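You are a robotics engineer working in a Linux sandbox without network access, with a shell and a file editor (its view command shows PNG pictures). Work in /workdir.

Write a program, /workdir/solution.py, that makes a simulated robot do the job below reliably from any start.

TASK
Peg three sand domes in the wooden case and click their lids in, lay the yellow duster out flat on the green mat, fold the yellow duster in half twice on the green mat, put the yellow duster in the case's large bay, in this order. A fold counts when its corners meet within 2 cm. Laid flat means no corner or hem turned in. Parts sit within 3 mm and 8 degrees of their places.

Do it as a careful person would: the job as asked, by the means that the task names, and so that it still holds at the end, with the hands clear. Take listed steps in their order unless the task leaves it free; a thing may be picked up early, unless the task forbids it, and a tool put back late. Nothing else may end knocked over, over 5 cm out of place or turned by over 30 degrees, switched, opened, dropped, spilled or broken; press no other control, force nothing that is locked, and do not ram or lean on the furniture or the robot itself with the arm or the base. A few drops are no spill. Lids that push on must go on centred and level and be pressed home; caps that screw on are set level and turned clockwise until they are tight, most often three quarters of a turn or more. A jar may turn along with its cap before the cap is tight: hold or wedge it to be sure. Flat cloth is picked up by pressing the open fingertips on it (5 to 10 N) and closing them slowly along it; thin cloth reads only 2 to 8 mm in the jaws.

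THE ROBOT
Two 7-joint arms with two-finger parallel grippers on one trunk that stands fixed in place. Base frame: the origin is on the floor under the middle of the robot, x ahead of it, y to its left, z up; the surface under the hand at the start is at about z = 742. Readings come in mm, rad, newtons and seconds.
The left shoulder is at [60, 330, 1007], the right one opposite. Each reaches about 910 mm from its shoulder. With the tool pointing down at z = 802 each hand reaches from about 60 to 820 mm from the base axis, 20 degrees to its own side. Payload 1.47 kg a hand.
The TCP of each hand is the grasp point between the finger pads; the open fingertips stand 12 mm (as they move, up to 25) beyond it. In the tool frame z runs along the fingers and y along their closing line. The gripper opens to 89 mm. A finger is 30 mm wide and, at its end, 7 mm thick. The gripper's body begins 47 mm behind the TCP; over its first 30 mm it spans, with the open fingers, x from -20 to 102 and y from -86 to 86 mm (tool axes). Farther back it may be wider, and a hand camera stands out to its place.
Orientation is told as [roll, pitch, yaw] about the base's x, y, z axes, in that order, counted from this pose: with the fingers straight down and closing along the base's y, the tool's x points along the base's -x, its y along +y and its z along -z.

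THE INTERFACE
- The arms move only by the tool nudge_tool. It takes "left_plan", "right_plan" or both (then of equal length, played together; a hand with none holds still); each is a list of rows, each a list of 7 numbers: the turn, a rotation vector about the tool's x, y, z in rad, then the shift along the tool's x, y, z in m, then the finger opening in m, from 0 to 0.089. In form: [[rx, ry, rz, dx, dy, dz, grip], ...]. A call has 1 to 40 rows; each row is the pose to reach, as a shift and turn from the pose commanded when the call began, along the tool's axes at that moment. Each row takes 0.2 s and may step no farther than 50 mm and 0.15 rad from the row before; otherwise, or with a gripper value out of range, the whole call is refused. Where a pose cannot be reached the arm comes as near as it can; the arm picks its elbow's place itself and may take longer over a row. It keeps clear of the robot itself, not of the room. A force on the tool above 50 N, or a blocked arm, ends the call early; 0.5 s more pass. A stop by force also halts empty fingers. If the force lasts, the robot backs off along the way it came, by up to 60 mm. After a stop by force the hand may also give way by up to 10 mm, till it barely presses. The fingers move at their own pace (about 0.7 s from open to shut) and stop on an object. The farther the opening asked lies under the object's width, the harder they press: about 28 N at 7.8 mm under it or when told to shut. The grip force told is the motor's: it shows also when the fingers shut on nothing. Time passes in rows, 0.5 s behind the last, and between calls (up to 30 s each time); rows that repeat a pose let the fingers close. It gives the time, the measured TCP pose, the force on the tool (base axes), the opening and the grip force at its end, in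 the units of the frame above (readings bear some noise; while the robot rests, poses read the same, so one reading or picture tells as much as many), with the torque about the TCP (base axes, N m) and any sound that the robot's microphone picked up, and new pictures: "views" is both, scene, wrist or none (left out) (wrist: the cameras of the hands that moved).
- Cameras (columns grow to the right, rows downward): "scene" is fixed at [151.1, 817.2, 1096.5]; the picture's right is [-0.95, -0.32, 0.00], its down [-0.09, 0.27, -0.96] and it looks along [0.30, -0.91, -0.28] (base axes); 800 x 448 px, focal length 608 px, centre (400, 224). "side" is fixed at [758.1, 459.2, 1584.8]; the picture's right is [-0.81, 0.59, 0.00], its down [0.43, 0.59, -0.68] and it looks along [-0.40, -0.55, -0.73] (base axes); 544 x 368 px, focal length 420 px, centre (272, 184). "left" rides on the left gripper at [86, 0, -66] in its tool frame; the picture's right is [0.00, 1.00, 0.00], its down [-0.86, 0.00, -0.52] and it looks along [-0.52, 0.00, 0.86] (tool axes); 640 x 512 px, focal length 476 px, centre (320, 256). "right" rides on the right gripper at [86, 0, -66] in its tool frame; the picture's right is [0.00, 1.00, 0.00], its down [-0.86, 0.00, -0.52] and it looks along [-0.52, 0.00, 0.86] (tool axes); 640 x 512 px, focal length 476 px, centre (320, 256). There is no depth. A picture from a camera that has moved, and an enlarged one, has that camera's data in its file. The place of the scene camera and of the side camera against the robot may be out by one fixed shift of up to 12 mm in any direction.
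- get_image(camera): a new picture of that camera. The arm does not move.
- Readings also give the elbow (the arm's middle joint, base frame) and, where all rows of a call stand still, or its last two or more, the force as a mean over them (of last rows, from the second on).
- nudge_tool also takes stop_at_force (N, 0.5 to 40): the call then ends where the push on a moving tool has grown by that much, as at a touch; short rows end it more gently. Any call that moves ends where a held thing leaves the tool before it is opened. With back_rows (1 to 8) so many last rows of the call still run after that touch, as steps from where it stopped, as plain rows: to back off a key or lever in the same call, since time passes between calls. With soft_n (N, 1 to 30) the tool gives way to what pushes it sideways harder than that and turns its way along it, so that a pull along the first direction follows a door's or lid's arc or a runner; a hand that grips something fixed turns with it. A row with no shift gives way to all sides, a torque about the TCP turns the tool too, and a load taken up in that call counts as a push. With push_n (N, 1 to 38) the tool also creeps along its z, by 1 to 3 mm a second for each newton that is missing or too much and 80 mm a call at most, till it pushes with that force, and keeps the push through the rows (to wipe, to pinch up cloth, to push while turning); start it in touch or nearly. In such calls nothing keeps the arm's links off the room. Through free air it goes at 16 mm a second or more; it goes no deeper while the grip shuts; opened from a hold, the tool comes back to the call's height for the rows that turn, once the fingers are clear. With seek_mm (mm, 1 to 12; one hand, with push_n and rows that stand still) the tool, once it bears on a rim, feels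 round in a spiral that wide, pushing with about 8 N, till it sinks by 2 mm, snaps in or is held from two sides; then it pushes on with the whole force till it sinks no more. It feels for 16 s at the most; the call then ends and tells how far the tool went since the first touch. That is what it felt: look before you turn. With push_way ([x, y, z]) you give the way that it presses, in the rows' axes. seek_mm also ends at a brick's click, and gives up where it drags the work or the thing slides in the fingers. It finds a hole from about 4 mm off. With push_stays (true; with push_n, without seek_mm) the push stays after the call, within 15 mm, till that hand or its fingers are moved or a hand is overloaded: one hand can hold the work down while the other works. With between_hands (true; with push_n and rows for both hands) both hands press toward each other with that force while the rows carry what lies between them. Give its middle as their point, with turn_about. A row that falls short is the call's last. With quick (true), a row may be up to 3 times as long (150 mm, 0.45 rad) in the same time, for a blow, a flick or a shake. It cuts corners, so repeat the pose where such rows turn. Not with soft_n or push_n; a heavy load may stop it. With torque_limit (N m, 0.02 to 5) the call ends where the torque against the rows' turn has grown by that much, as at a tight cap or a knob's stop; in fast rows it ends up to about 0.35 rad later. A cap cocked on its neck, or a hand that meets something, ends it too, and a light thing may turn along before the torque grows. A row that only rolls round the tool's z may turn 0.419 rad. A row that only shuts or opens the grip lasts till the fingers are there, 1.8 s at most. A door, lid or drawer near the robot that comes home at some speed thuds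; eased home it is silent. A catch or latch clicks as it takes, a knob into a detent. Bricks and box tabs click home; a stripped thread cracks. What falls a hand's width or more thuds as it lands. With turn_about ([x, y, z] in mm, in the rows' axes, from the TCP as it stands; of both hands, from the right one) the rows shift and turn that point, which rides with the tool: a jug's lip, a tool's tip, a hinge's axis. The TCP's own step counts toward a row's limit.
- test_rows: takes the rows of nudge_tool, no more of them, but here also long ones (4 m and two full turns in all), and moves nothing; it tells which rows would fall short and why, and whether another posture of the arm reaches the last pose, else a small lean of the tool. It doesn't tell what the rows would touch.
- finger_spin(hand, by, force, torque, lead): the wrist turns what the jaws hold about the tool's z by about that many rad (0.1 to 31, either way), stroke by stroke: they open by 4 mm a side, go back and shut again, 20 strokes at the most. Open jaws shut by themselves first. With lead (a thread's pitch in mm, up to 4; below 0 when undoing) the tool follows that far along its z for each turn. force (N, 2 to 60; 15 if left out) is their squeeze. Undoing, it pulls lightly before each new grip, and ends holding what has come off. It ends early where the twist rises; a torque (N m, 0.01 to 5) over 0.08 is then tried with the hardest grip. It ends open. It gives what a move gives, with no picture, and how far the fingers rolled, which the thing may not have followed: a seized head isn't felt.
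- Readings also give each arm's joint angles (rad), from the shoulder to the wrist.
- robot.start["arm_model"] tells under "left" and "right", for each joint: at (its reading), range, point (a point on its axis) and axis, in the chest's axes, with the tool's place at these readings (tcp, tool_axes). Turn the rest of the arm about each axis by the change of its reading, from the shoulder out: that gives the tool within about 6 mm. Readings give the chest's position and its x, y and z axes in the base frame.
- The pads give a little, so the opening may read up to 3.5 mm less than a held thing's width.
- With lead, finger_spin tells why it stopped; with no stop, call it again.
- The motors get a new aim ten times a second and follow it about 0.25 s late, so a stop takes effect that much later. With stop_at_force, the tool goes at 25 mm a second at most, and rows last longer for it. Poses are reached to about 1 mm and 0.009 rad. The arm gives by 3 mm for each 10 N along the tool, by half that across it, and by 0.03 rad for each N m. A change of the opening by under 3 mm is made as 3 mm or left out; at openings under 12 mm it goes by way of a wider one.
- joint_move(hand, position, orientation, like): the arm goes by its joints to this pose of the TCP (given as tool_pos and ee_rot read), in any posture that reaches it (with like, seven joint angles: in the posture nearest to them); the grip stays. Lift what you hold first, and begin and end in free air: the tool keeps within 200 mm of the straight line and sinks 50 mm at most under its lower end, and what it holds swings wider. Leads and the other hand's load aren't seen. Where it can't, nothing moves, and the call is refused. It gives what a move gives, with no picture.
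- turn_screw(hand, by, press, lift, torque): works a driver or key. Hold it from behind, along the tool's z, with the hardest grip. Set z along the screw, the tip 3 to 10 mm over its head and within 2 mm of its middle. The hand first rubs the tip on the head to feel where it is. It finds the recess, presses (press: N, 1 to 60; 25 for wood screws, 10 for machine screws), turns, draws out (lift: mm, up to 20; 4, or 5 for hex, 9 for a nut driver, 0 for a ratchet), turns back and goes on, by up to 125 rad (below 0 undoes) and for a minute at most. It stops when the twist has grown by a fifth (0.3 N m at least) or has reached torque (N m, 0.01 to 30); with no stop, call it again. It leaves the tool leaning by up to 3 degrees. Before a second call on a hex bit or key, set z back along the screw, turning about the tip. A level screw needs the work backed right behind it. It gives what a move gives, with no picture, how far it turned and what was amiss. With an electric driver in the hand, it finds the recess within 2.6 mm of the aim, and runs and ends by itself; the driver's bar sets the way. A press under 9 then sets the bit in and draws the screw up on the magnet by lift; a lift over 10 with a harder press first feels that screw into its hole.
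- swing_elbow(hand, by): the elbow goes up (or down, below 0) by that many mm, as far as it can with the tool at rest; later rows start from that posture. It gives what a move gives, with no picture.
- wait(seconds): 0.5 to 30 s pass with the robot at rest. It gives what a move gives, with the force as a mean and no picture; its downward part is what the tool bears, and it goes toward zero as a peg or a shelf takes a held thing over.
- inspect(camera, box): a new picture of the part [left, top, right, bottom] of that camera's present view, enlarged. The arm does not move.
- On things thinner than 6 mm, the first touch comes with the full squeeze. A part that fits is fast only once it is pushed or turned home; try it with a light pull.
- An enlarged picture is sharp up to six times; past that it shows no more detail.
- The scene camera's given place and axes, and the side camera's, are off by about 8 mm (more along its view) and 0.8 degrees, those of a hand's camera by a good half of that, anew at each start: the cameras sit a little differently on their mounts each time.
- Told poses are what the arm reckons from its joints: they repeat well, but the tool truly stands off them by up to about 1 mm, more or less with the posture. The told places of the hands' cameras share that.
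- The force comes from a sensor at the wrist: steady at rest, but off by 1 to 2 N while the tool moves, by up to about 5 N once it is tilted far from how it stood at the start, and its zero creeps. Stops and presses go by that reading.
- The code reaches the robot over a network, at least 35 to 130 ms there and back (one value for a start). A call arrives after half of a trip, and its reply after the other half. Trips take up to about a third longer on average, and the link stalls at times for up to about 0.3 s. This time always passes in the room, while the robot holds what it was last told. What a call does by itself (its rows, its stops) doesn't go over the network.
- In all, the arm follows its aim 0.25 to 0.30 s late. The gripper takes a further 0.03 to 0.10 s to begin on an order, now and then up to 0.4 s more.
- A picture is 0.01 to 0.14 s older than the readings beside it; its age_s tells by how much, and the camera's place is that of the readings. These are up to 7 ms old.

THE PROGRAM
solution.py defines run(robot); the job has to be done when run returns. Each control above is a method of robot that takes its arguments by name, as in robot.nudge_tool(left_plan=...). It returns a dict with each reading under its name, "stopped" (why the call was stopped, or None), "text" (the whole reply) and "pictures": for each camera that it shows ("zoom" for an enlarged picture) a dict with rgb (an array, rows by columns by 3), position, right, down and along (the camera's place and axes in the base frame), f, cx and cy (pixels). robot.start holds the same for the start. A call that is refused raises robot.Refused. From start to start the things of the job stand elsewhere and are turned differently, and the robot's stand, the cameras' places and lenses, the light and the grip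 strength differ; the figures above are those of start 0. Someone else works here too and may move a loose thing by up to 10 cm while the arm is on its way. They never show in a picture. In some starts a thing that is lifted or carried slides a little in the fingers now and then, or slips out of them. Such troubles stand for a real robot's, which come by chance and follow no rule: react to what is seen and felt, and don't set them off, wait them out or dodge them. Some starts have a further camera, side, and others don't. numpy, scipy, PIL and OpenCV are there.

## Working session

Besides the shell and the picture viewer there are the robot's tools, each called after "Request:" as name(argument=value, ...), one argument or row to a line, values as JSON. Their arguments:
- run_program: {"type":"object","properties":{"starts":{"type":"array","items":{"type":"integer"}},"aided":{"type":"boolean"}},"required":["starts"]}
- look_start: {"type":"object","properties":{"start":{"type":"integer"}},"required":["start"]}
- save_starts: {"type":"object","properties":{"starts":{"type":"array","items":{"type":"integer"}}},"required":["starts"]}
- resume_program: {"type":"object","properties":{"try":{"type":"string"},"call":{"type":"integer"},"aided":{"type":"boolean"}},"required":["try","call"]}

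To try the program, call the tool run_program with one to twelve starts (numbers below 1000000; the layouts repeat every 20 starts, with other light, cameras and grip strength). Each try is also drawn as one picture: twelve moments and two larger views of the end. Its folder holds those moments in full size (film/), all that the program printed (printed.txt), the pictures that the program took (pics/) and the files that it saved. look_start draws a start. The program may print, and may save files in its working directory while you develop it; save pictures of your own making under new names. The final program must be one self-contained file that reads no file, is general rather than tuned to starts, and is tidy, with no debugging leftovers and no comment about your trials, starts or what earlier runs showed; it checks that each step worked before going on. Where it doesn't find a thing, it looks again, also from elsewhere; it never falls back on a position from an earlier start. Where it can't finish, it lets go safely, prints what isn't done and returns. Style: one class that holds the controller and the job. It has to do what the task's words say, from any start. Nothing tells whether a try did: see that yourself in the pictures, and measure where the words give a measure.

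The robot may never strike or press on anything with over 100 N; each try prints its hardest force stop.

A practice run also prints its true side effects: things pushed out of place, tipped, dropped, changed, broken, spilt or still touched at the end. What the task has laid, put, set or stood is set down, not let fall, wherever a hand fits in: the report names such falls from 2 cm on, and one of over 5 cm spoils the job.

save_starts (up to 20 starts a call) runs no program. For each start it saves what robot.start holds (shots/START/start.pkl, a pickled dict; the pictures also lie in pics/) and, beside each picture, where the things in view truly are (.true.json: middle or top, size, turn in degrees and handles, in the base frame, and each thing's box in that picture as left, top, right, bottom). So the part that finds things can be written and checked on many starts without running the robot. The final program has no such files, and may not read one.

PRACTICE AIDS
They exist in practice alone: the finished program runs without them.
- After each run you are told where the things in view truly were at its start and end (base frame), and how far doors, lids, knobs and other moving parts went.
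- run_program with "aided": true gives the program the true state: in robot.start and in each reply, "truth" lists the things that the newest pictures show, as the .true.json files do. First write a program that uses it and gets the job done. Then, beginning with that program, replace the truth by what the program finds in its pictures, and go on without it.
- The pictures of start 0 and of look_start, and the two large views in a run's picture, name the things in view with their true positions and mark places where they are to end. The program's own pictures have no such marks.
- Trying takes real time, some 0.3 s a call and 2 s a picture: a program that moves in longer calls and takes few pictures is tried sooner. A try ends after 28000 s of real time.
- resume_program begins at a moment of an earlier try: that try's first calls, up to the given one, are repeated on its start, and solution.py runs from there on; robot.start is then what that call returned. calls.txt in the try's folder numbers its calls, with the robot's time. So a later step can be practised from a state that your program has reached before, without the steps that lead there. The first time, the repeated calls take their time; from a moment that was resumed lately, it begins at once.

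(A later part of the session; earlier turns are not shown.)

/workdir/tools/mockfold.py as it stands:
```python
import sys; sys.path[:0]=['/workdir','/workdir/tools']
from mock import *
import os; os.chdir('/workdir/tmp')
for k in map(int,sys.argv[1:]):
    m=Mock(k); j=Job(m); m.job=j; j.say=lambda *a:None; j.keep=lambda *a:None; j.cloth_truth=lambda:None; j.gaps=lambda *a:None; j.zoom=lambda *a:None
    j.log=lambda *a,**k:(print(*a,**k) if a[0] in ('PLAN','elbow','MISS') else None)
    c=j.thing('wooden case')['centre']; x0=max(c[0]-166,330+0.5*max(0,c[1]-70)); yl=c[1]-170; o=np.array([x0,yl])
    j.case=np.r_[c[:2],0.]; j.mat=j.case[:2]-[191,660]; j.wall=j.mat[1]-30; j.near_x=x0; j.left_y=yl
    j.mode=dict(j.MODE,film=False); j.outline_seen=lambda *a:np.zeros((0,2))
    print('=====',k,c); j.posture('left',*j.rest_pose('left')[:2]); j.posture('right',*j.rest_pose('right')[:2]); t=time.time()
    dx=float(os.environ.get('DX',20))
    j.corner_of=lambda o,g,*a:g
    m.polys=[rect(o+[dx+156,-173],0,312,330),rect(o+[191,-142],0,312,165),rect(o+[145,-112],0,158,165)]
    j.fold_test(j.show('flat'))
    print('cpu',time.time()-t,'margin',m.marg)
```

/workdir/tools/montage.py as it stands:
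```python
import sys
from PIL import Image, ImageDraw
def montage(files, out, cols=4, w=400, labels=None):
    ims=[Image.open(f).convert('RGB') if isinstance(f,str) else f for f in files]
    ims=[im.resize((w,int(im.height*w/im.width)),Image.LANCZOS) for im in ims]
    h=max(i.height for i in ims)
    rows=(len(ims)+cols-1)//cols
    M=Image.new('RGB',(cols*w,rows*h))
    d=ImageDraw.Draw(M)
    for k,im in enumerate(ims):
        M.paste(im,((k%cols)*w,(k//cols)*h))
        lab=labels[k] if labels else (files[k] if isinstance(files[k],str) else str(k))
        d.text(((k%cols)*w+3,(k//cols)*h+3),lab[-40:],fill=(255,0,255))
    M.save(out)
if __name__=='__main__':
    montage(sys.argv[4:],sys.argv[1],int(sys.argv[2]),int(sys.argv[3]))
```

```bash
cd /workdir && sed -i 's/    j.corner_of=lambda o,g,\*a:g/    j.corner_of=lambda o,g,*a:g; j.lower_hem=lambda hem,o,i:(o,i)/' tools/mockfold.py && python3 tools/mockfold.py 13 6 15 2>&1 | cut -c1-150 | tail -70
```

```text
===== 13 [490.0, 50.0, 754.0]
PLAN
    cost 0.10 gap 13 [[-1.57, 0.0, -0.15], [-1.57, -0.0, 0.1]]
    cost 0.05 gap 13 [[-1.57, 0.15, -0.15], [-1.57, -0.0, 0.05]]
    cost 0.15 gap 14 [[-1.57, 0.0, -0.35], [-1.57, -0.0, 0.15]]
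    cost 0.17 gap 15 [[-1.57, 0.15, -0.35], [-1.57, -0.0, 0.15]]
    cost 0.07 gap 12 [[-1.57, 0.15, -0.2], [-1.57, -0.0, 0.05]]
    cost 0.06 gap 16 [[-1.57, 0.0, -0.2], [-1.57, -0.0, 0.15]]
PLAN
    cost 0.12 gap 21 [[-6.28, -0.0, -0.07], [-4.71, 0.07, 0.05]]
    cost 0.02 gap 13 [[-6.28, -0.1, -0.0], [-4.71, -0.0, 0.1]]
    cost 0.02 gap 26 [[-6.28, 0.0, -0.15], [-4.71, -0.0, 0.0]]
    cost 0.03 gap 28 [[-6.28, 0.05, -0.15], [-4.71, -0.0, 0.0]]
    cost 0.01 gap 14 [[-6.28, -0.05, -0.0], [-4.71, -0.0, 0.1]]
    cost 0.01 gap 12 [[-6.28, -0.05, -0.0], [-4.71, -0.0, 0.1]]
PLAN
    cost 0.36 gap 11 [[-6.28, -0.0, -0.11], [-4.71, 0.11, -0.0]]
    cost 0.01 gap 13 [[-6.28, 0.05, 0.0], [-4.71, -0.0, 0.1]]
    cost 0.01 gap 13 [[-6.28, 0.05, 0.0], [-4.71, -0.0, 0.1]]
    cost 0.01 gap 13 [[-6.28, 0.05, 0.0], [-4.71, -0.0, 0.1]]
cpu 2.223013162612915 margin 235.327648358048
===== 6 [440.0, 0.0, 754.0]
PLAN
    cost 0.20 gap 12 [[-1.57, -0.0, -0.15], [-1.57, 0.0, 0.2]]
    cost 0.07 gap 17 [[-1.57, 0.15, -0.2], [-1.57, -0.0, 0.1]]
    cost 0.20 gap 19 [[-1.57, 0.0, -0.4], [-1.57, -0.0, 0.2]]
    cost 0.27 gap 21 [[-1.57, 0.15, -0.5], [-1.57, 0.0, 0.0]]
    cost 0.10 gap 13 [[-1.57, 0.0, -0.25], [-1.57, -0.15, 0.1]]
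    cost 0.09 gap 16 [[-1.57, 0.0, -0.25], [-1.57, -0.0, 0.15]]
PLAN
    cost 0.14 gap 13 [[-6.28, -0.0, -0.07], [-4.71, 0.07, 0.1]]
    cost 0.02 gap 18 [[-6.28, 0.0, -0.15], [-4.71, 0.0, 0.0]]
    cost 0.04 gap 21 [[-6.28, 0.1, -0.15], [-4.71, 0.0, 0.05]]
    cost 0.06 gap 13 [[-6.28, 0.2, -0.15], [-4.71, 0.0, 0.0]]
    cost 0.02 gap 25 [[-6.28, 0.0, -0.15], [-4.71, 0.0, 0.0]]
    cost 0.03 gap 15 [[-6.28, -0.1, -0.0], [-4.71, 0.0, 0.15]]
PLAN
    cost 0.29 gap 21 [[-6.28, -0.0, -0.11], [-4.71, 0.11, 0.05]]
    cost 0.01 gap 13 [[-6.28, 0.05, 0.0], [-4.71, -0.0, 0.1]]
    cost 0.01 gap 13 [[-6.28, 0.05, 0.0], [-4.71, -0.0, 0.1]]
    cost 0.01 gap 14 [[-6.28, 0.05, 0.0], [-4.71, -0.0, 0.1]]
cpu 2.3392598628997803 margin 304.1046220021744
===== 15 [540.0, 200.0, 754.0]
PLAN
    cost 0.12 gap 14 [[-1.57, 0.0, -0.0], [-1.57, 0.0, 0.2]]
    cost 0.19 gap 13 [[-1.57, 0.0, -0.1], [-1.57, 0.3, 0.3]]
    cost 0.23 gap 21 [[-1.57, 0.15, -0.15], [-1.57, 0.3, 0.3]]
    cost 0.09 gap 13 [[-1.57, 0.0, -0.25], [-1.57, -0.0, 0.15]]
    cost 0.03 gap 12 [[-1.57, 0.0, -0.15], [-1.57, -0.0, 0.1]]
    cost 0.03 gap 15 [[-1.57, 0.0, -0.15], [-1.57, -0.0, 0.05]]
elbow right 4 [-37.  37.]
PLAN
    cost 0.12 gap 20 [[-6.28, 0.0, -0.07], [-4.71, 0.07, 0.05]]
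    cost 0.05 gap 17 [[-6.28, 0.0, -0.15], [-4.71, -0.15, -0.1]]
    cost 0.05 gap 14 [[-6.28, 0.0, -0.15], [-4.71, -0.15, -0.1]]
    cost 0.01 gap 15 [[-6.28, 0.0, 0.0], [-4.71, -0.0, 0.1]]
    cost 0.01 gap 16 [[-6.28, 0.0, 0.0], [-4.71, -0.0, 0.1]]
    cost 0.01 gap 16 [[-6.28, 0.0, 0.0], [-4.71, -0.0, 0.1]]
elbow right -6 [ 6. 35.]
PLAN
    cost 0.29 gap 24 [[-6.28, 0.0, -0.11], [-4.71, 0.11, 0.05]]
    cost 0.15 gap 13 [[-6.28, 0.2, 0.15], [-4.71, 0.15, 0.25]]
    cost 0.16 gap 23 [[-6.28, 0.15, 0.15], [-4.71, 0.15, 0.3]]
    cost 0.51 gap 22 [[-6.28, 0.25, 0.0], [-4.71, -0.0, 0.05]]
   MISFIT left 14 [507. 265. 786.] [-6.28  0.25 -0.  ] span [318.] bend [0.18] roll [2.88] wall [0.] {'push_n': 4}
cpu 2.402513027191162 margin 169.5166968118466
```

Request:
resume_program(
  try="031_start33",
  call=117,
  aided=true,
)

```text
start 33: the program ran to its end; ended at 259 s after 76 calls; force stops 0; side effects: none; picture: runs/032_start33/film.png
truly, at the start (base frame, mm): collared sand dome middle [369.0, 291.0, 768.0], turned 6.0 degrees; collared sand dome middle [368.0, 217.0, 768.0], turned -101.0 degrees; collared sand dome middle [553.0, 291.0, 768.0], turned 117.0 degrees; cast lid middle [561.0, 212.0, 749.0], turned 26.0 degrees; cast lid middle [471.0, 174.0, 748.0], turned -125.0 degrees; cast lid middle [434.0, 319.0, 748.0], turned 56.0 degrees; yellow duster middle [544.0, -340.0, 763.0], its own corners [[526.0, -365.0, 743.0], [427.0, -418.0, 757.0], [511.0, -357.0, 796.0], [676.0, -335.0, 744.0]], 28% lying open; green mat top [691.0, 10.0, 742.0], turned -90.0 degrees; case's large bay top [527.0, 50.0, 748.0], turned -90.0 degrees; dome board middle [455.0, 250.0, 746.0], turned -90.0 degrees; wooden case middle [490.0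, 50.0, 754.0], turned -90.0 degrees
truly, at the end (base frame, mm): collared sand dome middle [369.0, 291.0, 768.0], turned 6.0 degrees; collared sand dome middle [368.0, 217.0, 768.0], turned -101.0 degrees; collared sand dome middle [553.0, 291.0, 768.0], turned 117.0 degrees; cast lid middle [561.0, 212.0, 749.0], turned 26.0 degrees; cast lid middle [471.0, 174.0, 748.0], turned -125.0 degrees; cast lid middle [434.0, 319.0, 748.0], turned 56.0 degrees; yellow duster middle [533.0, 47.0, 754.0], its own corners [[440.0, 102.0, 761.0], [465.0, 112.0, 764.0], [476.0, 124.0, 765.0], [466.0, 100.0, 749.0]], 27% lying open; green mat top [691.0, 10.0, 742.0], turned -90.0 degrees; case's large bay top [527.0, 50.0, 748.0], turned -90.0 degrees; wooden case middle [490.0, 50.0, 754.0], turned -90.0 degrees; dome board middle [455.0, 250.0, 746.0], turned -90.0 degrees
real 483
```

```bash
cd /workdir/runs/032_start33 && grep -v "PIC\|cost" log.txt | cut -c1-300; ls *.png | tr '\n' ' '
```

```text
 180.0   TRUE corners [[685, -209, 745], [369, -201, 743], [378, -202, 745], [682, -209, 746]] open 0.51 top 754.0 dist [316, 9, 304, 3, 307, 313]
 180.0 SHAPE flat area 52929 ('sides', [318.0, 166.0, 317.0, 167.0], 'wavy', 2, 'blunt', [1.0, 2.0, 3.0, 2.0], 'skew', 3)
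 180.0
    PLAN
 180.0   TRUE before [[685, -209, 3], [369, -201, 1], [378, -202, 3], [682, -209, 4]]
 186.9 press l [385.4, -214.0, 767.7] o[-6.31, 0.0, -0.07] F[-2.1, 3.3, 8.9] w38.8 ff1.9 | r [377.9, -346.5, 768.2] o[-4.74, 0.06, 0.04] F[-3.0, 1.1, 8.8] w38.8 ff2.4
 190.0 shut l [384.7, -233.8, 769.0] o[-6.31, 0.0, -0.08] F[0.2, -0.9, 3.3] w3.5 ff23.0 | r [395.5, -346.1, 770.6] o[-4.74, 0.08, 0.05] F[-0.7, 1.5, 0.8] w2.1 ff18.4
 191.0 lifted l [384.4, -231.9, 791.6] o[-6.31, 0.0, -0.07] F[0.0, -2.0, -0.1] w3.5 ff22.7 | r [395.9, -346.2, 795.2] o[-4.74, 0.08, 0.05] F[-0.7, 2.1, 0.1] w2.1 ff18.5
 191.0   TRUE pinched [[677, -204, 3], [375, -233, 29], [380, -232, 26], [673, -205, 4]]
 191.0 behind left 42.0
 191.0 behind right 34.0
 195.7   TRUE leg [[314, -155, 1], [291, -182, 277], [297, -181, 273], [323, -150, 9]]
 199.2   TRUE leg [[402, -154, 1], [511, -182, 189], [516, -180, 186], [425, -137, 1]]
 201.9   TRUE leg [[399, -157, 1], [518, -183, 98], [524, -182, 95], [421, -136, 1]]
 203.8 corners [ 405. -150.] 167 (array([ 398., -136.]), array([1.  , 0.07]))
 203.8   TRUE look [[399, -157, 1], [456, -183, 54], [462, -181, 51], [421, -136, 1]]
 206.4 end l [423.6, -167.2, 786.7] o[-6.21, -0.1, -0.01] F[0.4, -2.1, -0.5] w3.5 ff22.7 | r [445.7, -281.1, 786.5] o[-4.64, -0.01, 0.1] F[-0.8, 2.4, 0.1] w2.1 ff18.8
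 206.4   TRUE end [[375, -162, 1], [412, -168, 26], [417, -166, 22], [394, -137, 1]]
 211.6   TRUE open [[375, -160, 1], [402, -147, 3], [412, -150, 12], [394, -136, 1]]
 217.3   TRUE corners [[375, -159, 743], [401, -146, 745], [413, -144, 749], [394, -136, 743]] open 0.28 top 764.0 dist [29, 12, 21, 29, 41, 12]
 217.3 SHAPE fold2 area 28781 ('sides', [168.0, 165.0, 170.0, 183.0], 'wavy', 19, 'blunt', [22.0, 7.0, 2.0, 2.0], 'skew', 12)
 217.3 GAPS fold2 [[-21, -13, 1], [5, 0, 3], [17, 2, 7], [-2, 10, 1]] near [29.0, 12.0, 13.0, 12.0] max 41
 217.3
    PLAN
 217.3   TRUE before [[375, -159, 1], [401, -146, 3], [413, -144, 7], [394, -136, 1]]
 224.3 press l [387.2, -154.3, 767.9] o[-6.04, 0.02, -0.1] F[-2.1, 2.7, 8.4] w45.1 ff1.7 | r [418.8, -280.7, 768.4] o[-4.48, 0.1, 0.02] F[-2.8, -0.3, 7.5] w44.4 ff1.9
 232.0 shut l [392.2, -173.8, 769.7] o[-6.05, 0.02, -0.1] F[-0.5, 0.0, 1.7] w6.6 ff2.9 | r [439.1, -275.7, 771.3] o[-4.48, 0.11, 0.03] F[-1.6, 0.5, 1.6] w8.0 ff2.6
 233.6 shut l [392.0, -173.9, 772.2] o[-6.05, 0.02, -0.1] F[-0.3, -0.5, 0.4] w3.5 ff23.9 | r [438.8, -275.6, 774.4] o[-4.48, 0.11, 0.03] F[-0.8, 0.7, 1.6] w4.9 ff22.6
 234.6 lifted l [392.1, -173.8, 797.5] o[-6.05, 0.02, -0.1] F[-0.5, -0.2, 0.0] w3.5 ff23.4 | r [437.8, -275.9, 798.9] o[-4.48, 0.11, 0.03] F[-0.5, 0.5, -0.2] w4.5 ff22.9
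 234.6   TRUE pinched [[381, -176, 45], [407, -171, 38], [420, -156, 62], [408, -171, 28]]
 234.6 behind left 50.0
 234.6 behind right 33.0
 238.7   TRUE up [[439, -163, 229], [464, -157, 222], [483, -128, 227], [466, -157, 212]]
 242.5   TRUE leg [[559, 96, 204], [586, 97, 198], [607, 121, 203], [588, 98, 188]]
 245.4   TRUE leg [[544, 97, 138], [571, 97, 132], [593, 120, 137], [573, 98, 122]]
 249.2   TRUE leg [[443, 96, 41], [469, 97, 34], [486, 121, 51], [471, 97, 24]]
 249.2 end l [454.5, 94.9, 792.8] o[-6.28, 0.0, 0.0] F[0.3, -0.9, 0.3] w3.5 ff24.0 | r [481.0, -14.1, 794.4] o[-4.71, 0.0, 0.1] F[-1.4, 1.4, -0.6] w4.5 ff22.6
 253.8   TRUE open [[440, 102, 19], [465, 112, 21], [476, 125, 24], [467, 100, 7]]
 258.8 GAPS bay [[-22, -8, 19], [3, 2, 22], [14, 14, 23], [4, -10, 7]] near [27.0, 16.0, 16.0, 19.0] max 42
film.png p01_flat_right.png p02_pinched_left.png p03_pinched_right.png p04_lifted_left.png p05_lifted_right.png p06_leg.png p07_leg.png p08_leg.png p09_corner_left.png p10_end_left.png p11_end_right.png p12_open_left.png p13_open_right.png p14_fold2_right.png p15_zoom2_right.png p16_pinched_left.png p17_pinched_right.png p18_lifted_left.png p19_lifted_right.png p20_up.png p21_leg.png p22_leg.png p23_leg.png p24_open_left.png p25_open_right.png p26_bay_left.png 
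```

```bash
cd /workdir/runs/032_start33 && python3 ../../tools/montage.py /workdir/tmp/m.png 4 440 p02_pinched_left.png p06_leg.png p07_leg.png p08_leg.png p09_corner_left.png p10_end_left.png p11_end_right.png p12_open_left.png p13_open_right.png p15_zoom2_right.png p22_leg.png p26_bay_left.png
```

```text
(no output)
```

View /workdir/tmp/m.png

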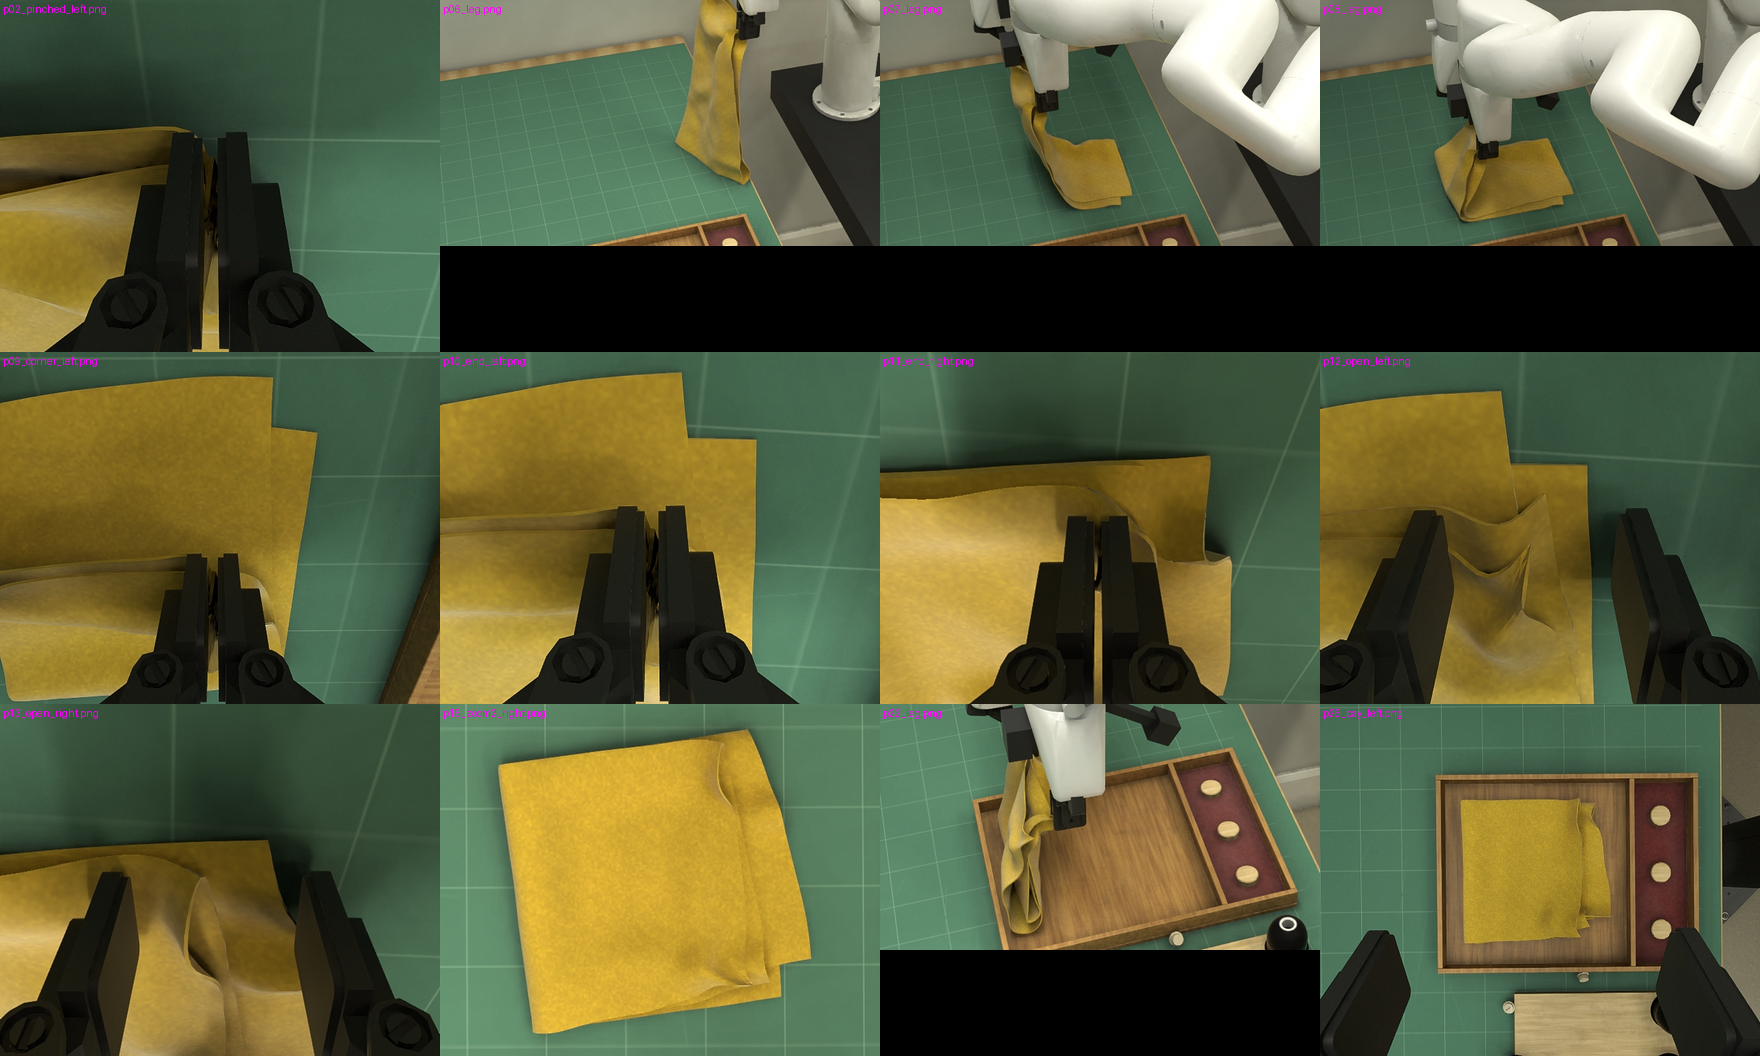

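```bash
cd /workdir && cp src/e_fold.py tmp/e_fold_032.py && cat tmp/e_fold_025.py | head -120; grep -v "PIC" runs/025*/log.txt | cut -c1-260 | head -50; ls runs/025*/*.png | xargs -n1 basename | tr '\n' ' '
```

```text
    # ------------------------------------------------------------------ the duster: folding and stowing

    def hem_of(self, square, way):
        """The side of the folded or flat duster that faces this way, and the places where the hands take it."""
        k = int(np.argmax((square.corners + np.roll(square.corners, -1, 0)) @ way))
        corners = np.roll(square.corners, -k, 0)
        left, right = sorted(corners[:2], key=lambda corner: corner[0] - corner[1])
        across = unit(left - right)
        return SimpleNamespace(ends={'left': left - across * INSET, 'right': right + across * INSET}, across=across,
                               outward={'left': across, 'right': -across}, inward=perp(unit(corners[1] - corners[0])), length=square.sides[1 - k % 2::2].mean())

    @staticmethod
    def pose_at(tip, attitude, opening=0):
        """The pose, or array of poses, with the fingertips' lowest edge at tip."""
        axes = axes_of(attitude)
        return SimpleNamespace(place=tip - axes[..., 2] * tip_length(opening) + UP * 15 * abs(axes[..., 2, :1]), attitude=attitude)

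    def stance(self, tips, across, cants, yaws=None, weight=1):
        """The most upright attitudes in which both hands, their pads along across, pass through these fingertip places
        clear of each other and the room, and what they cost. They may lean along their pads, and by one of the cants."""
        choices = []
        for h in HANDS:
            near = yaws[h] if yaws else self.easy_yaw(h, tips[h][0])
            turns = near + wrap(bearing(across) - near, np.pi) + np.pi * np.array([0] if yaws else [0, 1, -1])
            attitudes = np.array([(yaw, *(lean * across + cant))
                                  for yaw, lean, cant in itertools.product(turns, np.arange(-14, 15) * 0.05, cants)])
            poses = self.pose_at(np.tile(tips[h], (len(attitudes), 1)), np.repeat(attitudes, len(tips[h]), 0))
            lack = self.misfit(h, poses.place, poses.attitude).reshape(len(attitudes), -1).max(1)
            balls = self.arm(h, poses.place, poses.attitude).balls.reshape(len(attitudes), len(tips[h]), -1, 3)
            cost = weight * (attitudes[:, 1:] ** 2).sum(1) + lack / 15 + 0.01 * abs(attitudes[:, 0] - near)
            best = np.argsort(cost)[:40]
            choices.append((attitudes[best], cost[best], balls[best]))
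        (left, left_cost, a), (right, right_cost, b) = choices
        gap = (norm(a[:, None, :, :, None] - b[None, :, :, None]) - RADII[:, None] - RADII).min((2, 3, 4))
        cost = left_cost[:, None] + right_cost + np.maximum(15 - gap, 0) / 30
        i, k = np.unravel_index(cost.argmin(), cost.shape)
        return SimpleNamespace(cost=cost[i, k], gap=gap[i, k], attitudes={'left': left[i], 'right': right[k]})

    def outline_near(self, hand, place, onward, outward, name=None):
        """The points of the lying duster's outline that a hand sees round a place, measured from it along two ways."""
        pic = self.picture(hand, name)
        mask = self.duster_mask(pic)
        if mask is None:
            return np.zeros((0, 2))
        pixels = np.concatenate(cv2.findContours(mask, cv2.RETR_EXTERNAL, cv2.CHAIN_APPROX_NONE)[0])[:, 0]
        pixels = pixels[(pixels > 1).all(1) & (pixels < np.array(mask.shape[::-1]) - 2).all(1)]
        points = (on_plane(pic, pixels, TABLE + 2)[:, :2] - place) @ np.stack([onward, outward], 1)
        return points[(abs(points) < [50, 60]).all(1)]

    def corner_near(self, hand, guess, onward, outward, name=None):
        """The corner of the lying duster that points these two ways, taken round all its layers; None if unseen."""
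        points = self.outline_near(hand, guess, onward, outward, name)
        if len(points) < 40:
            return None
        back = points[points.sum(1).argmax()] - points
        edges = [points[(back[:, 1 - k] > 2) & (back[:, 1 - k] < 32) & (back[:, k] < 9), k] for k in (0, 1)]
        return guess + np.percentile(edges[0], 80) * onward + np.percentile(edges[1], 80) * outward if min(map(len, edges)) > 8 else None

    def scoop(self, hem, attitudes, layers, onward):
        """Takes a hem of so many layers by its faces: one finger pins it, the other sweeps its edge up from the mat.
        Gives the length of cloth in the jaws."""
        opening, gap = self.mode['scoop'][layers][0], self.mode['gap']
        inward = at(hem.inward, 0)
        hands = HANDS

        def pose(h):
            return self.pose_at(at(hem.ends[h], TABLE) + inward * (opening / 2 - gap), attitudes[h], opening)

        self.hover(dict.fromkeys(HANDS, opening), {h: [pose(h)] + onward[h] for h in HANDS}, 55)
        for attempt in range(3):
            for h in hands:
                corner = self.corner_near(h, hem.ends[h] + hem.outward[h] * INSET, -hem.inward, hem.outward[h], 'aim')
                self.log('aim', h, np.round(hem.ends[h] + hem.outward[h] * INSET, 1), None if corner is None else np.round(corner, 1))  #dbg
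                if corner is not None:
                    hem.ends[h] = corner - hem.outward[h] * INSET
            self.gather({h: pose(h) for h in hands}, dict.fromkeys(HANDS, opening), dict.fromkeys(HANDS, inward))
            self.play({h: [(self.place[h] + inward * 15 + UP * 15, None, None)] for h in hands}, step=15)
            if self.mode['film']: self.true_corners('scooped'); [self.zoom(h, self.fingertip(h), 40, 'scooped') for h in hands]  #dbg
            left_behind = {h: self.outline_near(h, hem.ends[h], -hem.inward, hem.outward[h], 'lifted') for h in hands}
            self.log('behind', {h: round(p[:, 0].max()) if len(p) else None for h, p in left_behind.items()})  #dbg
            hands = [h for h in hands if self.read(h, 'width') < 1.2 or (left_behind[h][:, 0] > -self.mode['behind']).sum() > 20]
            if not hands:
                return opening - gap
            self.log('MISS', hands)  #dbg
            holding = [h for h in hands if self.holds(h)]
            if holding:
                self.play({h: [(pose(h).place + inward * (opening / 2 - 6) + UP * 12, None, None)] for h in holding}, step=15)
                self.drop_hem(holding, -hem.inward, opening - gap)
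            self.play({h: [(pose(h).place + UP * 55, None, opening)] for h in hands}, step=25)
            gap += 2
            opening += 2
        raise Trouble('a hem was not taken up')

    def carry(self, tips, attitudes, **options):
        """Takes what both hands hold through these fingertip places, turning them evenly to these attitudes."""
        ways = {}
        for h in HANDS:
            between = np.linspace(self.attitude[h], attitudes[h], len(tips[h]) + 1)[1:]
            ways[h] = [(place, attitude, None) for place, attitude in zip(self.pose_at(np.array(tips[h]), between).place, between)]
        self.play(ways, **options)
        if not all(self.holds(h) for h in HANDS):
            raise Trouble('the duster slipped')

    def drop_hem(self, hands, onward, flap):
        """Opens the leading fingers, strokes the hem that stood in the jaws over forward and lifts the hands."""
        onward = at(onward, 0)
        self.play({h: [(self.place[h] + onward * w / 2, None, w) for w in (14, 22)] for h in hands}, hold=1)
        if self.mode['film']: self.true_corners('open')  #dbg
        self.shift(hands, onward * (flap - 3), step=8)
        if self.mode['film']: self.true_corners('swept'); [self.zoom(h, self.fingertip(h), 40, 'swept') for h in hands]  #dbg
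        self.lift(hands, 45)

    def plan_fold(self, hem, layers):
        """The way of a fold whose crease lies as far from the hem as the hands can follow. Short of half the length,
        the opposite hem is drawn nearer while the hands rise."""
        opening, cant = self.mode['scoop'][layers]
        half = hem.length / 2
        arm = half - opening + 10
        arc = [(-68, arm + 5), (0.15 * arm, 0.85 * arm), (0.52 * arm, 0.6 * arm), (arm - 15, 30), (arm, 6 + 2 * layers), (arm + 35, 50)]
 125.8   TRUE corners [[688, -514, 743], [376, -509, 746], [376, -180, 748], [687, -178, 744]] open 1.0 top 751.0 dist [312, 329, 311, 336, 457, 454]
 125.8 SHAPE flat area 103636 ('sides', [313.0, 333.0, 312.0, 331.0], 'wavy', 4, 'blunt', [1.0, 2.0, 2.0, 5.0], 'skew', 8)
 125.8 FOLD 1 cost 0.44 gap 14 [[-3.15, 0.3, -0.04], [-3.15, -0.05, -0.04]] cost 0.06 gap 16 [[-3.15, 0.15, -0.0], [-3.15, 0.1, 0.15]] cost 0.39 gap 16 [[-3.15, 0.55, -0.0], [-3.15, 0.3, -0.0]] [[396.0, -93.0, 891.0], [395.0, -305.0, 750.0]]
 125.8   TRUE before [[688, -514, 1], [376, -509, 4], [376, -180, 6], [687, -178, 2]]
 129.3 elbow left -8 [11. 24.]
 132.9    joints off [0.02, -0.06, -0.06, 0.0, 0.06, -0.06, -0.01]
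 132.9 aim left [ 374.6 -175.3] [ 373.7 -177.9]
 132.9 aim right [ 686.8 -177.6] [ 688.1 -176.7]
 136.3 press l [388.6, -188.2, 770.6] o[-3.15, 0.3, -0.03] F[-2.1, 3.6, 8.9] w32.9 ff2.4 | r [668.0, -185.5, 768.1] o[-3.14, -0.04, -0.04] F[-4.2, -0.2, 7.9] w32.9 ff0.8
 143.9 shut l [390.5, -203.9, 773.9] o[-3.15, 0.3, -0.04] F[0.2, 1.7, 7.4] w8.4 ff6.0 | r [667.9, -201.3, 768.6] o[-3.15, -0.05, -0.04] F[-1.6, 0.7, 4.9] w1.8 ff21.4
 145.3 shut l [389.6, -202.8, 773.6] o[-3.15, 0.3, -0.04] F[-0.3, 0.0, 1.4] w2.1 ff23.9
 146.4 lifted l [389.5, -202.3, 798.2] o[-3.15, 0.3, -0.04] F[-0.5, 0.0, 0.7] w2.1 ff23.7 | r [666.9, -202.2, 790.7] o[-3.15, -0.05, -0.04] F[-0.4, 0.2, -0.5] w1.8 ff21.3
 147.4   TRUE scooped [[691, -510, 1], [377, -503, 2], [381, -218, 44], [683, -217, 38]]
 147.4 behind {'left': -21, 'right': -38}
 153.1 corners {'left': ([373.0, -327.0], [385.0, -312.5]), 'right': ([686.0, -330.0], [697.9, -313.5])}
 153.1   TRUE look [[698, -315, 1], [387, -312, 3], [380, -236, 87], [682, -238, 96]]
 156.0 end l [393.0, -289.6, 778.7] o[-3.15, 0.55, -0.0] F[-0.4, 0.2, 1.6] w2.1 ff23.4 | r [670.4, -290.2, 777.2] o[-3.15, 0.3, -0.0] F[-0.1, 0.4, 0.2] w1.8 ff21.2
 156.0   TRUE end [[699, -317, 1], [386, -316, 1], [392, -289, 9], [694, -290, 17]]
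 157.4   TRUE open [[699, -317, 1], [386, -315, 1], [392, -292, 25], [690, -283, 12]]
 158.7   TRUE swept [[699, -317, 1], [386, -315, 1], [396, -313, 8], [693, -280, 13]]
 166.8   TRUE corners [[699, -317, 743], [386, -315, 743], [392, -290, 763], [693, -280, 755]] open 0.45 top 765.0 dist [313, 32, 301, 39, 308, 309]
 166.8 SHAPE fold1 area 47799 ('sides', [317.0, 150.0, 321.0, 149.0], 'wavy', 5, 'blunt', [1.0, 5.0, 3.0, 2.0], 'skew', 0)
 166.8 GAPS fold1 [[156, -16, 1], [-156, -14, 1], [-150, 10, 21], [150, 20, 13]] near [39.0, 33.0, 33.0, 39.0] max 313
 166.8 FOLD 2 cost 0.14 gap 17 [[-1.56, 0.08, -0.05], [-4.71, 0.08, 0.1]] cost 0.01 gap 24 [[-1.56, 0.0, -0.05], [-4.71, -0.0, 0.1]] cost 0.02 gap 23 [[-1.56, 0.0, -0.15], [-4.71, 0.0, 0.0]] [[337.0, -184.0, 881.0], [538.0, -182.0, 752.0]]
 166.8   TRUE before [[699, -317, 1], [386, -315, 1], [392, -290, 21], [693, -280, 13]]
 170.3 aim left [ 385.2 -162.3] [ 385.4 -164.4]
 170.3 aim right [ 386.1 -311.1] [ 385.1 -315.2]
 173.8 press l [398.6, -183.9, 768.6] o[-1.56, 0.08, -0.05] F[-1.8, 3.4, 8.5] w36.8 ff1.7 | r [396.3, -296.5, 769.2] o[-4.7, 0.08, 0.1] F[-3.0, -1.4, 8.1] w36.8 ff2.2
 181.5 shut l [414.9, -183.8, 769.5] o[-1.57, 0.09, -0.05] F[-1.3, -0.3, 3.7] w8.4 ff3.9 | r [413.6, -295.6, 771.3] o[-4.71, 0.08, 0.1] F[-1.3, 0.2, 3.2] w7.7 ff3.7
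 187.7 shut l [414.8, -184.0, 770.4] o[-1.57, 0.08, -0.05] F[-0.5, -0.4, 0.9] w7.7 ff3.2 | r [412.7, -295.5, 773.7] o[-4.71, 0.09, 0.1] F[0.1, 0.7, 1.0] w2.1 ff23.7
 189.2 shut l [415.1, -183.6, 773.7] o[-1.57, 0.08, -0.05] F[-0.4, -0.5, 0.7] w2.1 ff19.7
 190.3 lifted l [415.2, -183.1, 798.7] o[-1.57, 0.08, -0.05] F[-0.3, -0.2, 0.1] w2.1 ff19.4 | r [413.3, -295.5, 798.1] o[-4.71, 0.09, 0.1] F[-0.2, 0.7, -0.3] w2.1 ff23.4
 191.3   TRUE scooped [[698, -317, 1], [385, -290, 1], [430, -279, 57], [692, -280, 13]]
 191.3 behind {'left': -49, 'right': 0}
 191.3 MISS ['right']
 195.3   TRUE open [[698, -317, 1], [385, -289, 1], [404, -280, 33], [692, -280, 13]]
 196.8   TRUE swept [[698, -317, 1], [385, -289, 1], [397, -268, 29], [692, -280, 13]]
 199.4 aim right [ 385.1 -315.2] [ 385.9 -294.3]
 203.0 press r [395.8, -275.6, 769.1] o[-4.7, 0.07, 0.09] F[-3.2, 0.7, 8.3] w38.1 ff2.2
 210.6 shut r [415.3, -274.8, 772.1] o[-4.71, 0.08, 0.1] F[0.1, 0.8, 3.1] w2.4 ff10.6
 211.6 short right 11.2 0.026 []
 211.6 lifted r [410.2, -277.2, 788.0] o[-4.71, 0.06, 0.09] F[2.7, -2.9, -14.3] w2.4 ff10.7
 212.7 short right 6.5 0.017 []
 212.7   TRUE scooped [[695, -320, 1], [388, -281, 1], [420, -257, 47], [689, -283, 13]]
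 212.7 behind {'right': -2}
 212.7 MISS ['right']
 214.4 short right 8.5 0.016 []
 215.7   TRUE open [[695, -320, 1], [387, -285, 1], [402, -261, 35], [689, -283, 13]]
 217.2 short right 5.4 0.033 []
 217.2   TRUE swept [[695, -320, 1], [386, -285, 1], [391, -260, 24], [689, -283, 13]]
film.png p01_flat_right.png p02_aim_left.png p03_aim_right.png p04_scooped_left.png p05_scooped_right.png p06_lifted_left.png p07_lifted_right.png p08_corner_left.png p09_corner_right.png p10_swept_left.png p11_swept_right.png p12_fold1_right.png p13_aim_left.png p14_aim_right.png p15_scooped_left.png p16_scooped_right.png p17_lifted_left.png p18_lifted_right.png p19_swept_right.png p20_aim_right.png p21_scooped_right.png p22_lifted_right.png p23_swept_right.png p24_aim_right.png p25_scooped_right.png p26_lifted_right.png p27_swept_right.png 
```

```bash
cd /workdir/runs/025_start33 && python3 ../../tools/montage.py /workdir/tmp/m.png 4 440 p04_scooped_left.png p05_scooped_right.png p08_corner_left.png p09_corner_right.png p10_swept_left.png p11_swept_right.png p12_fold1_right.png p14_aim_right.png
```

```text
(no output)
```

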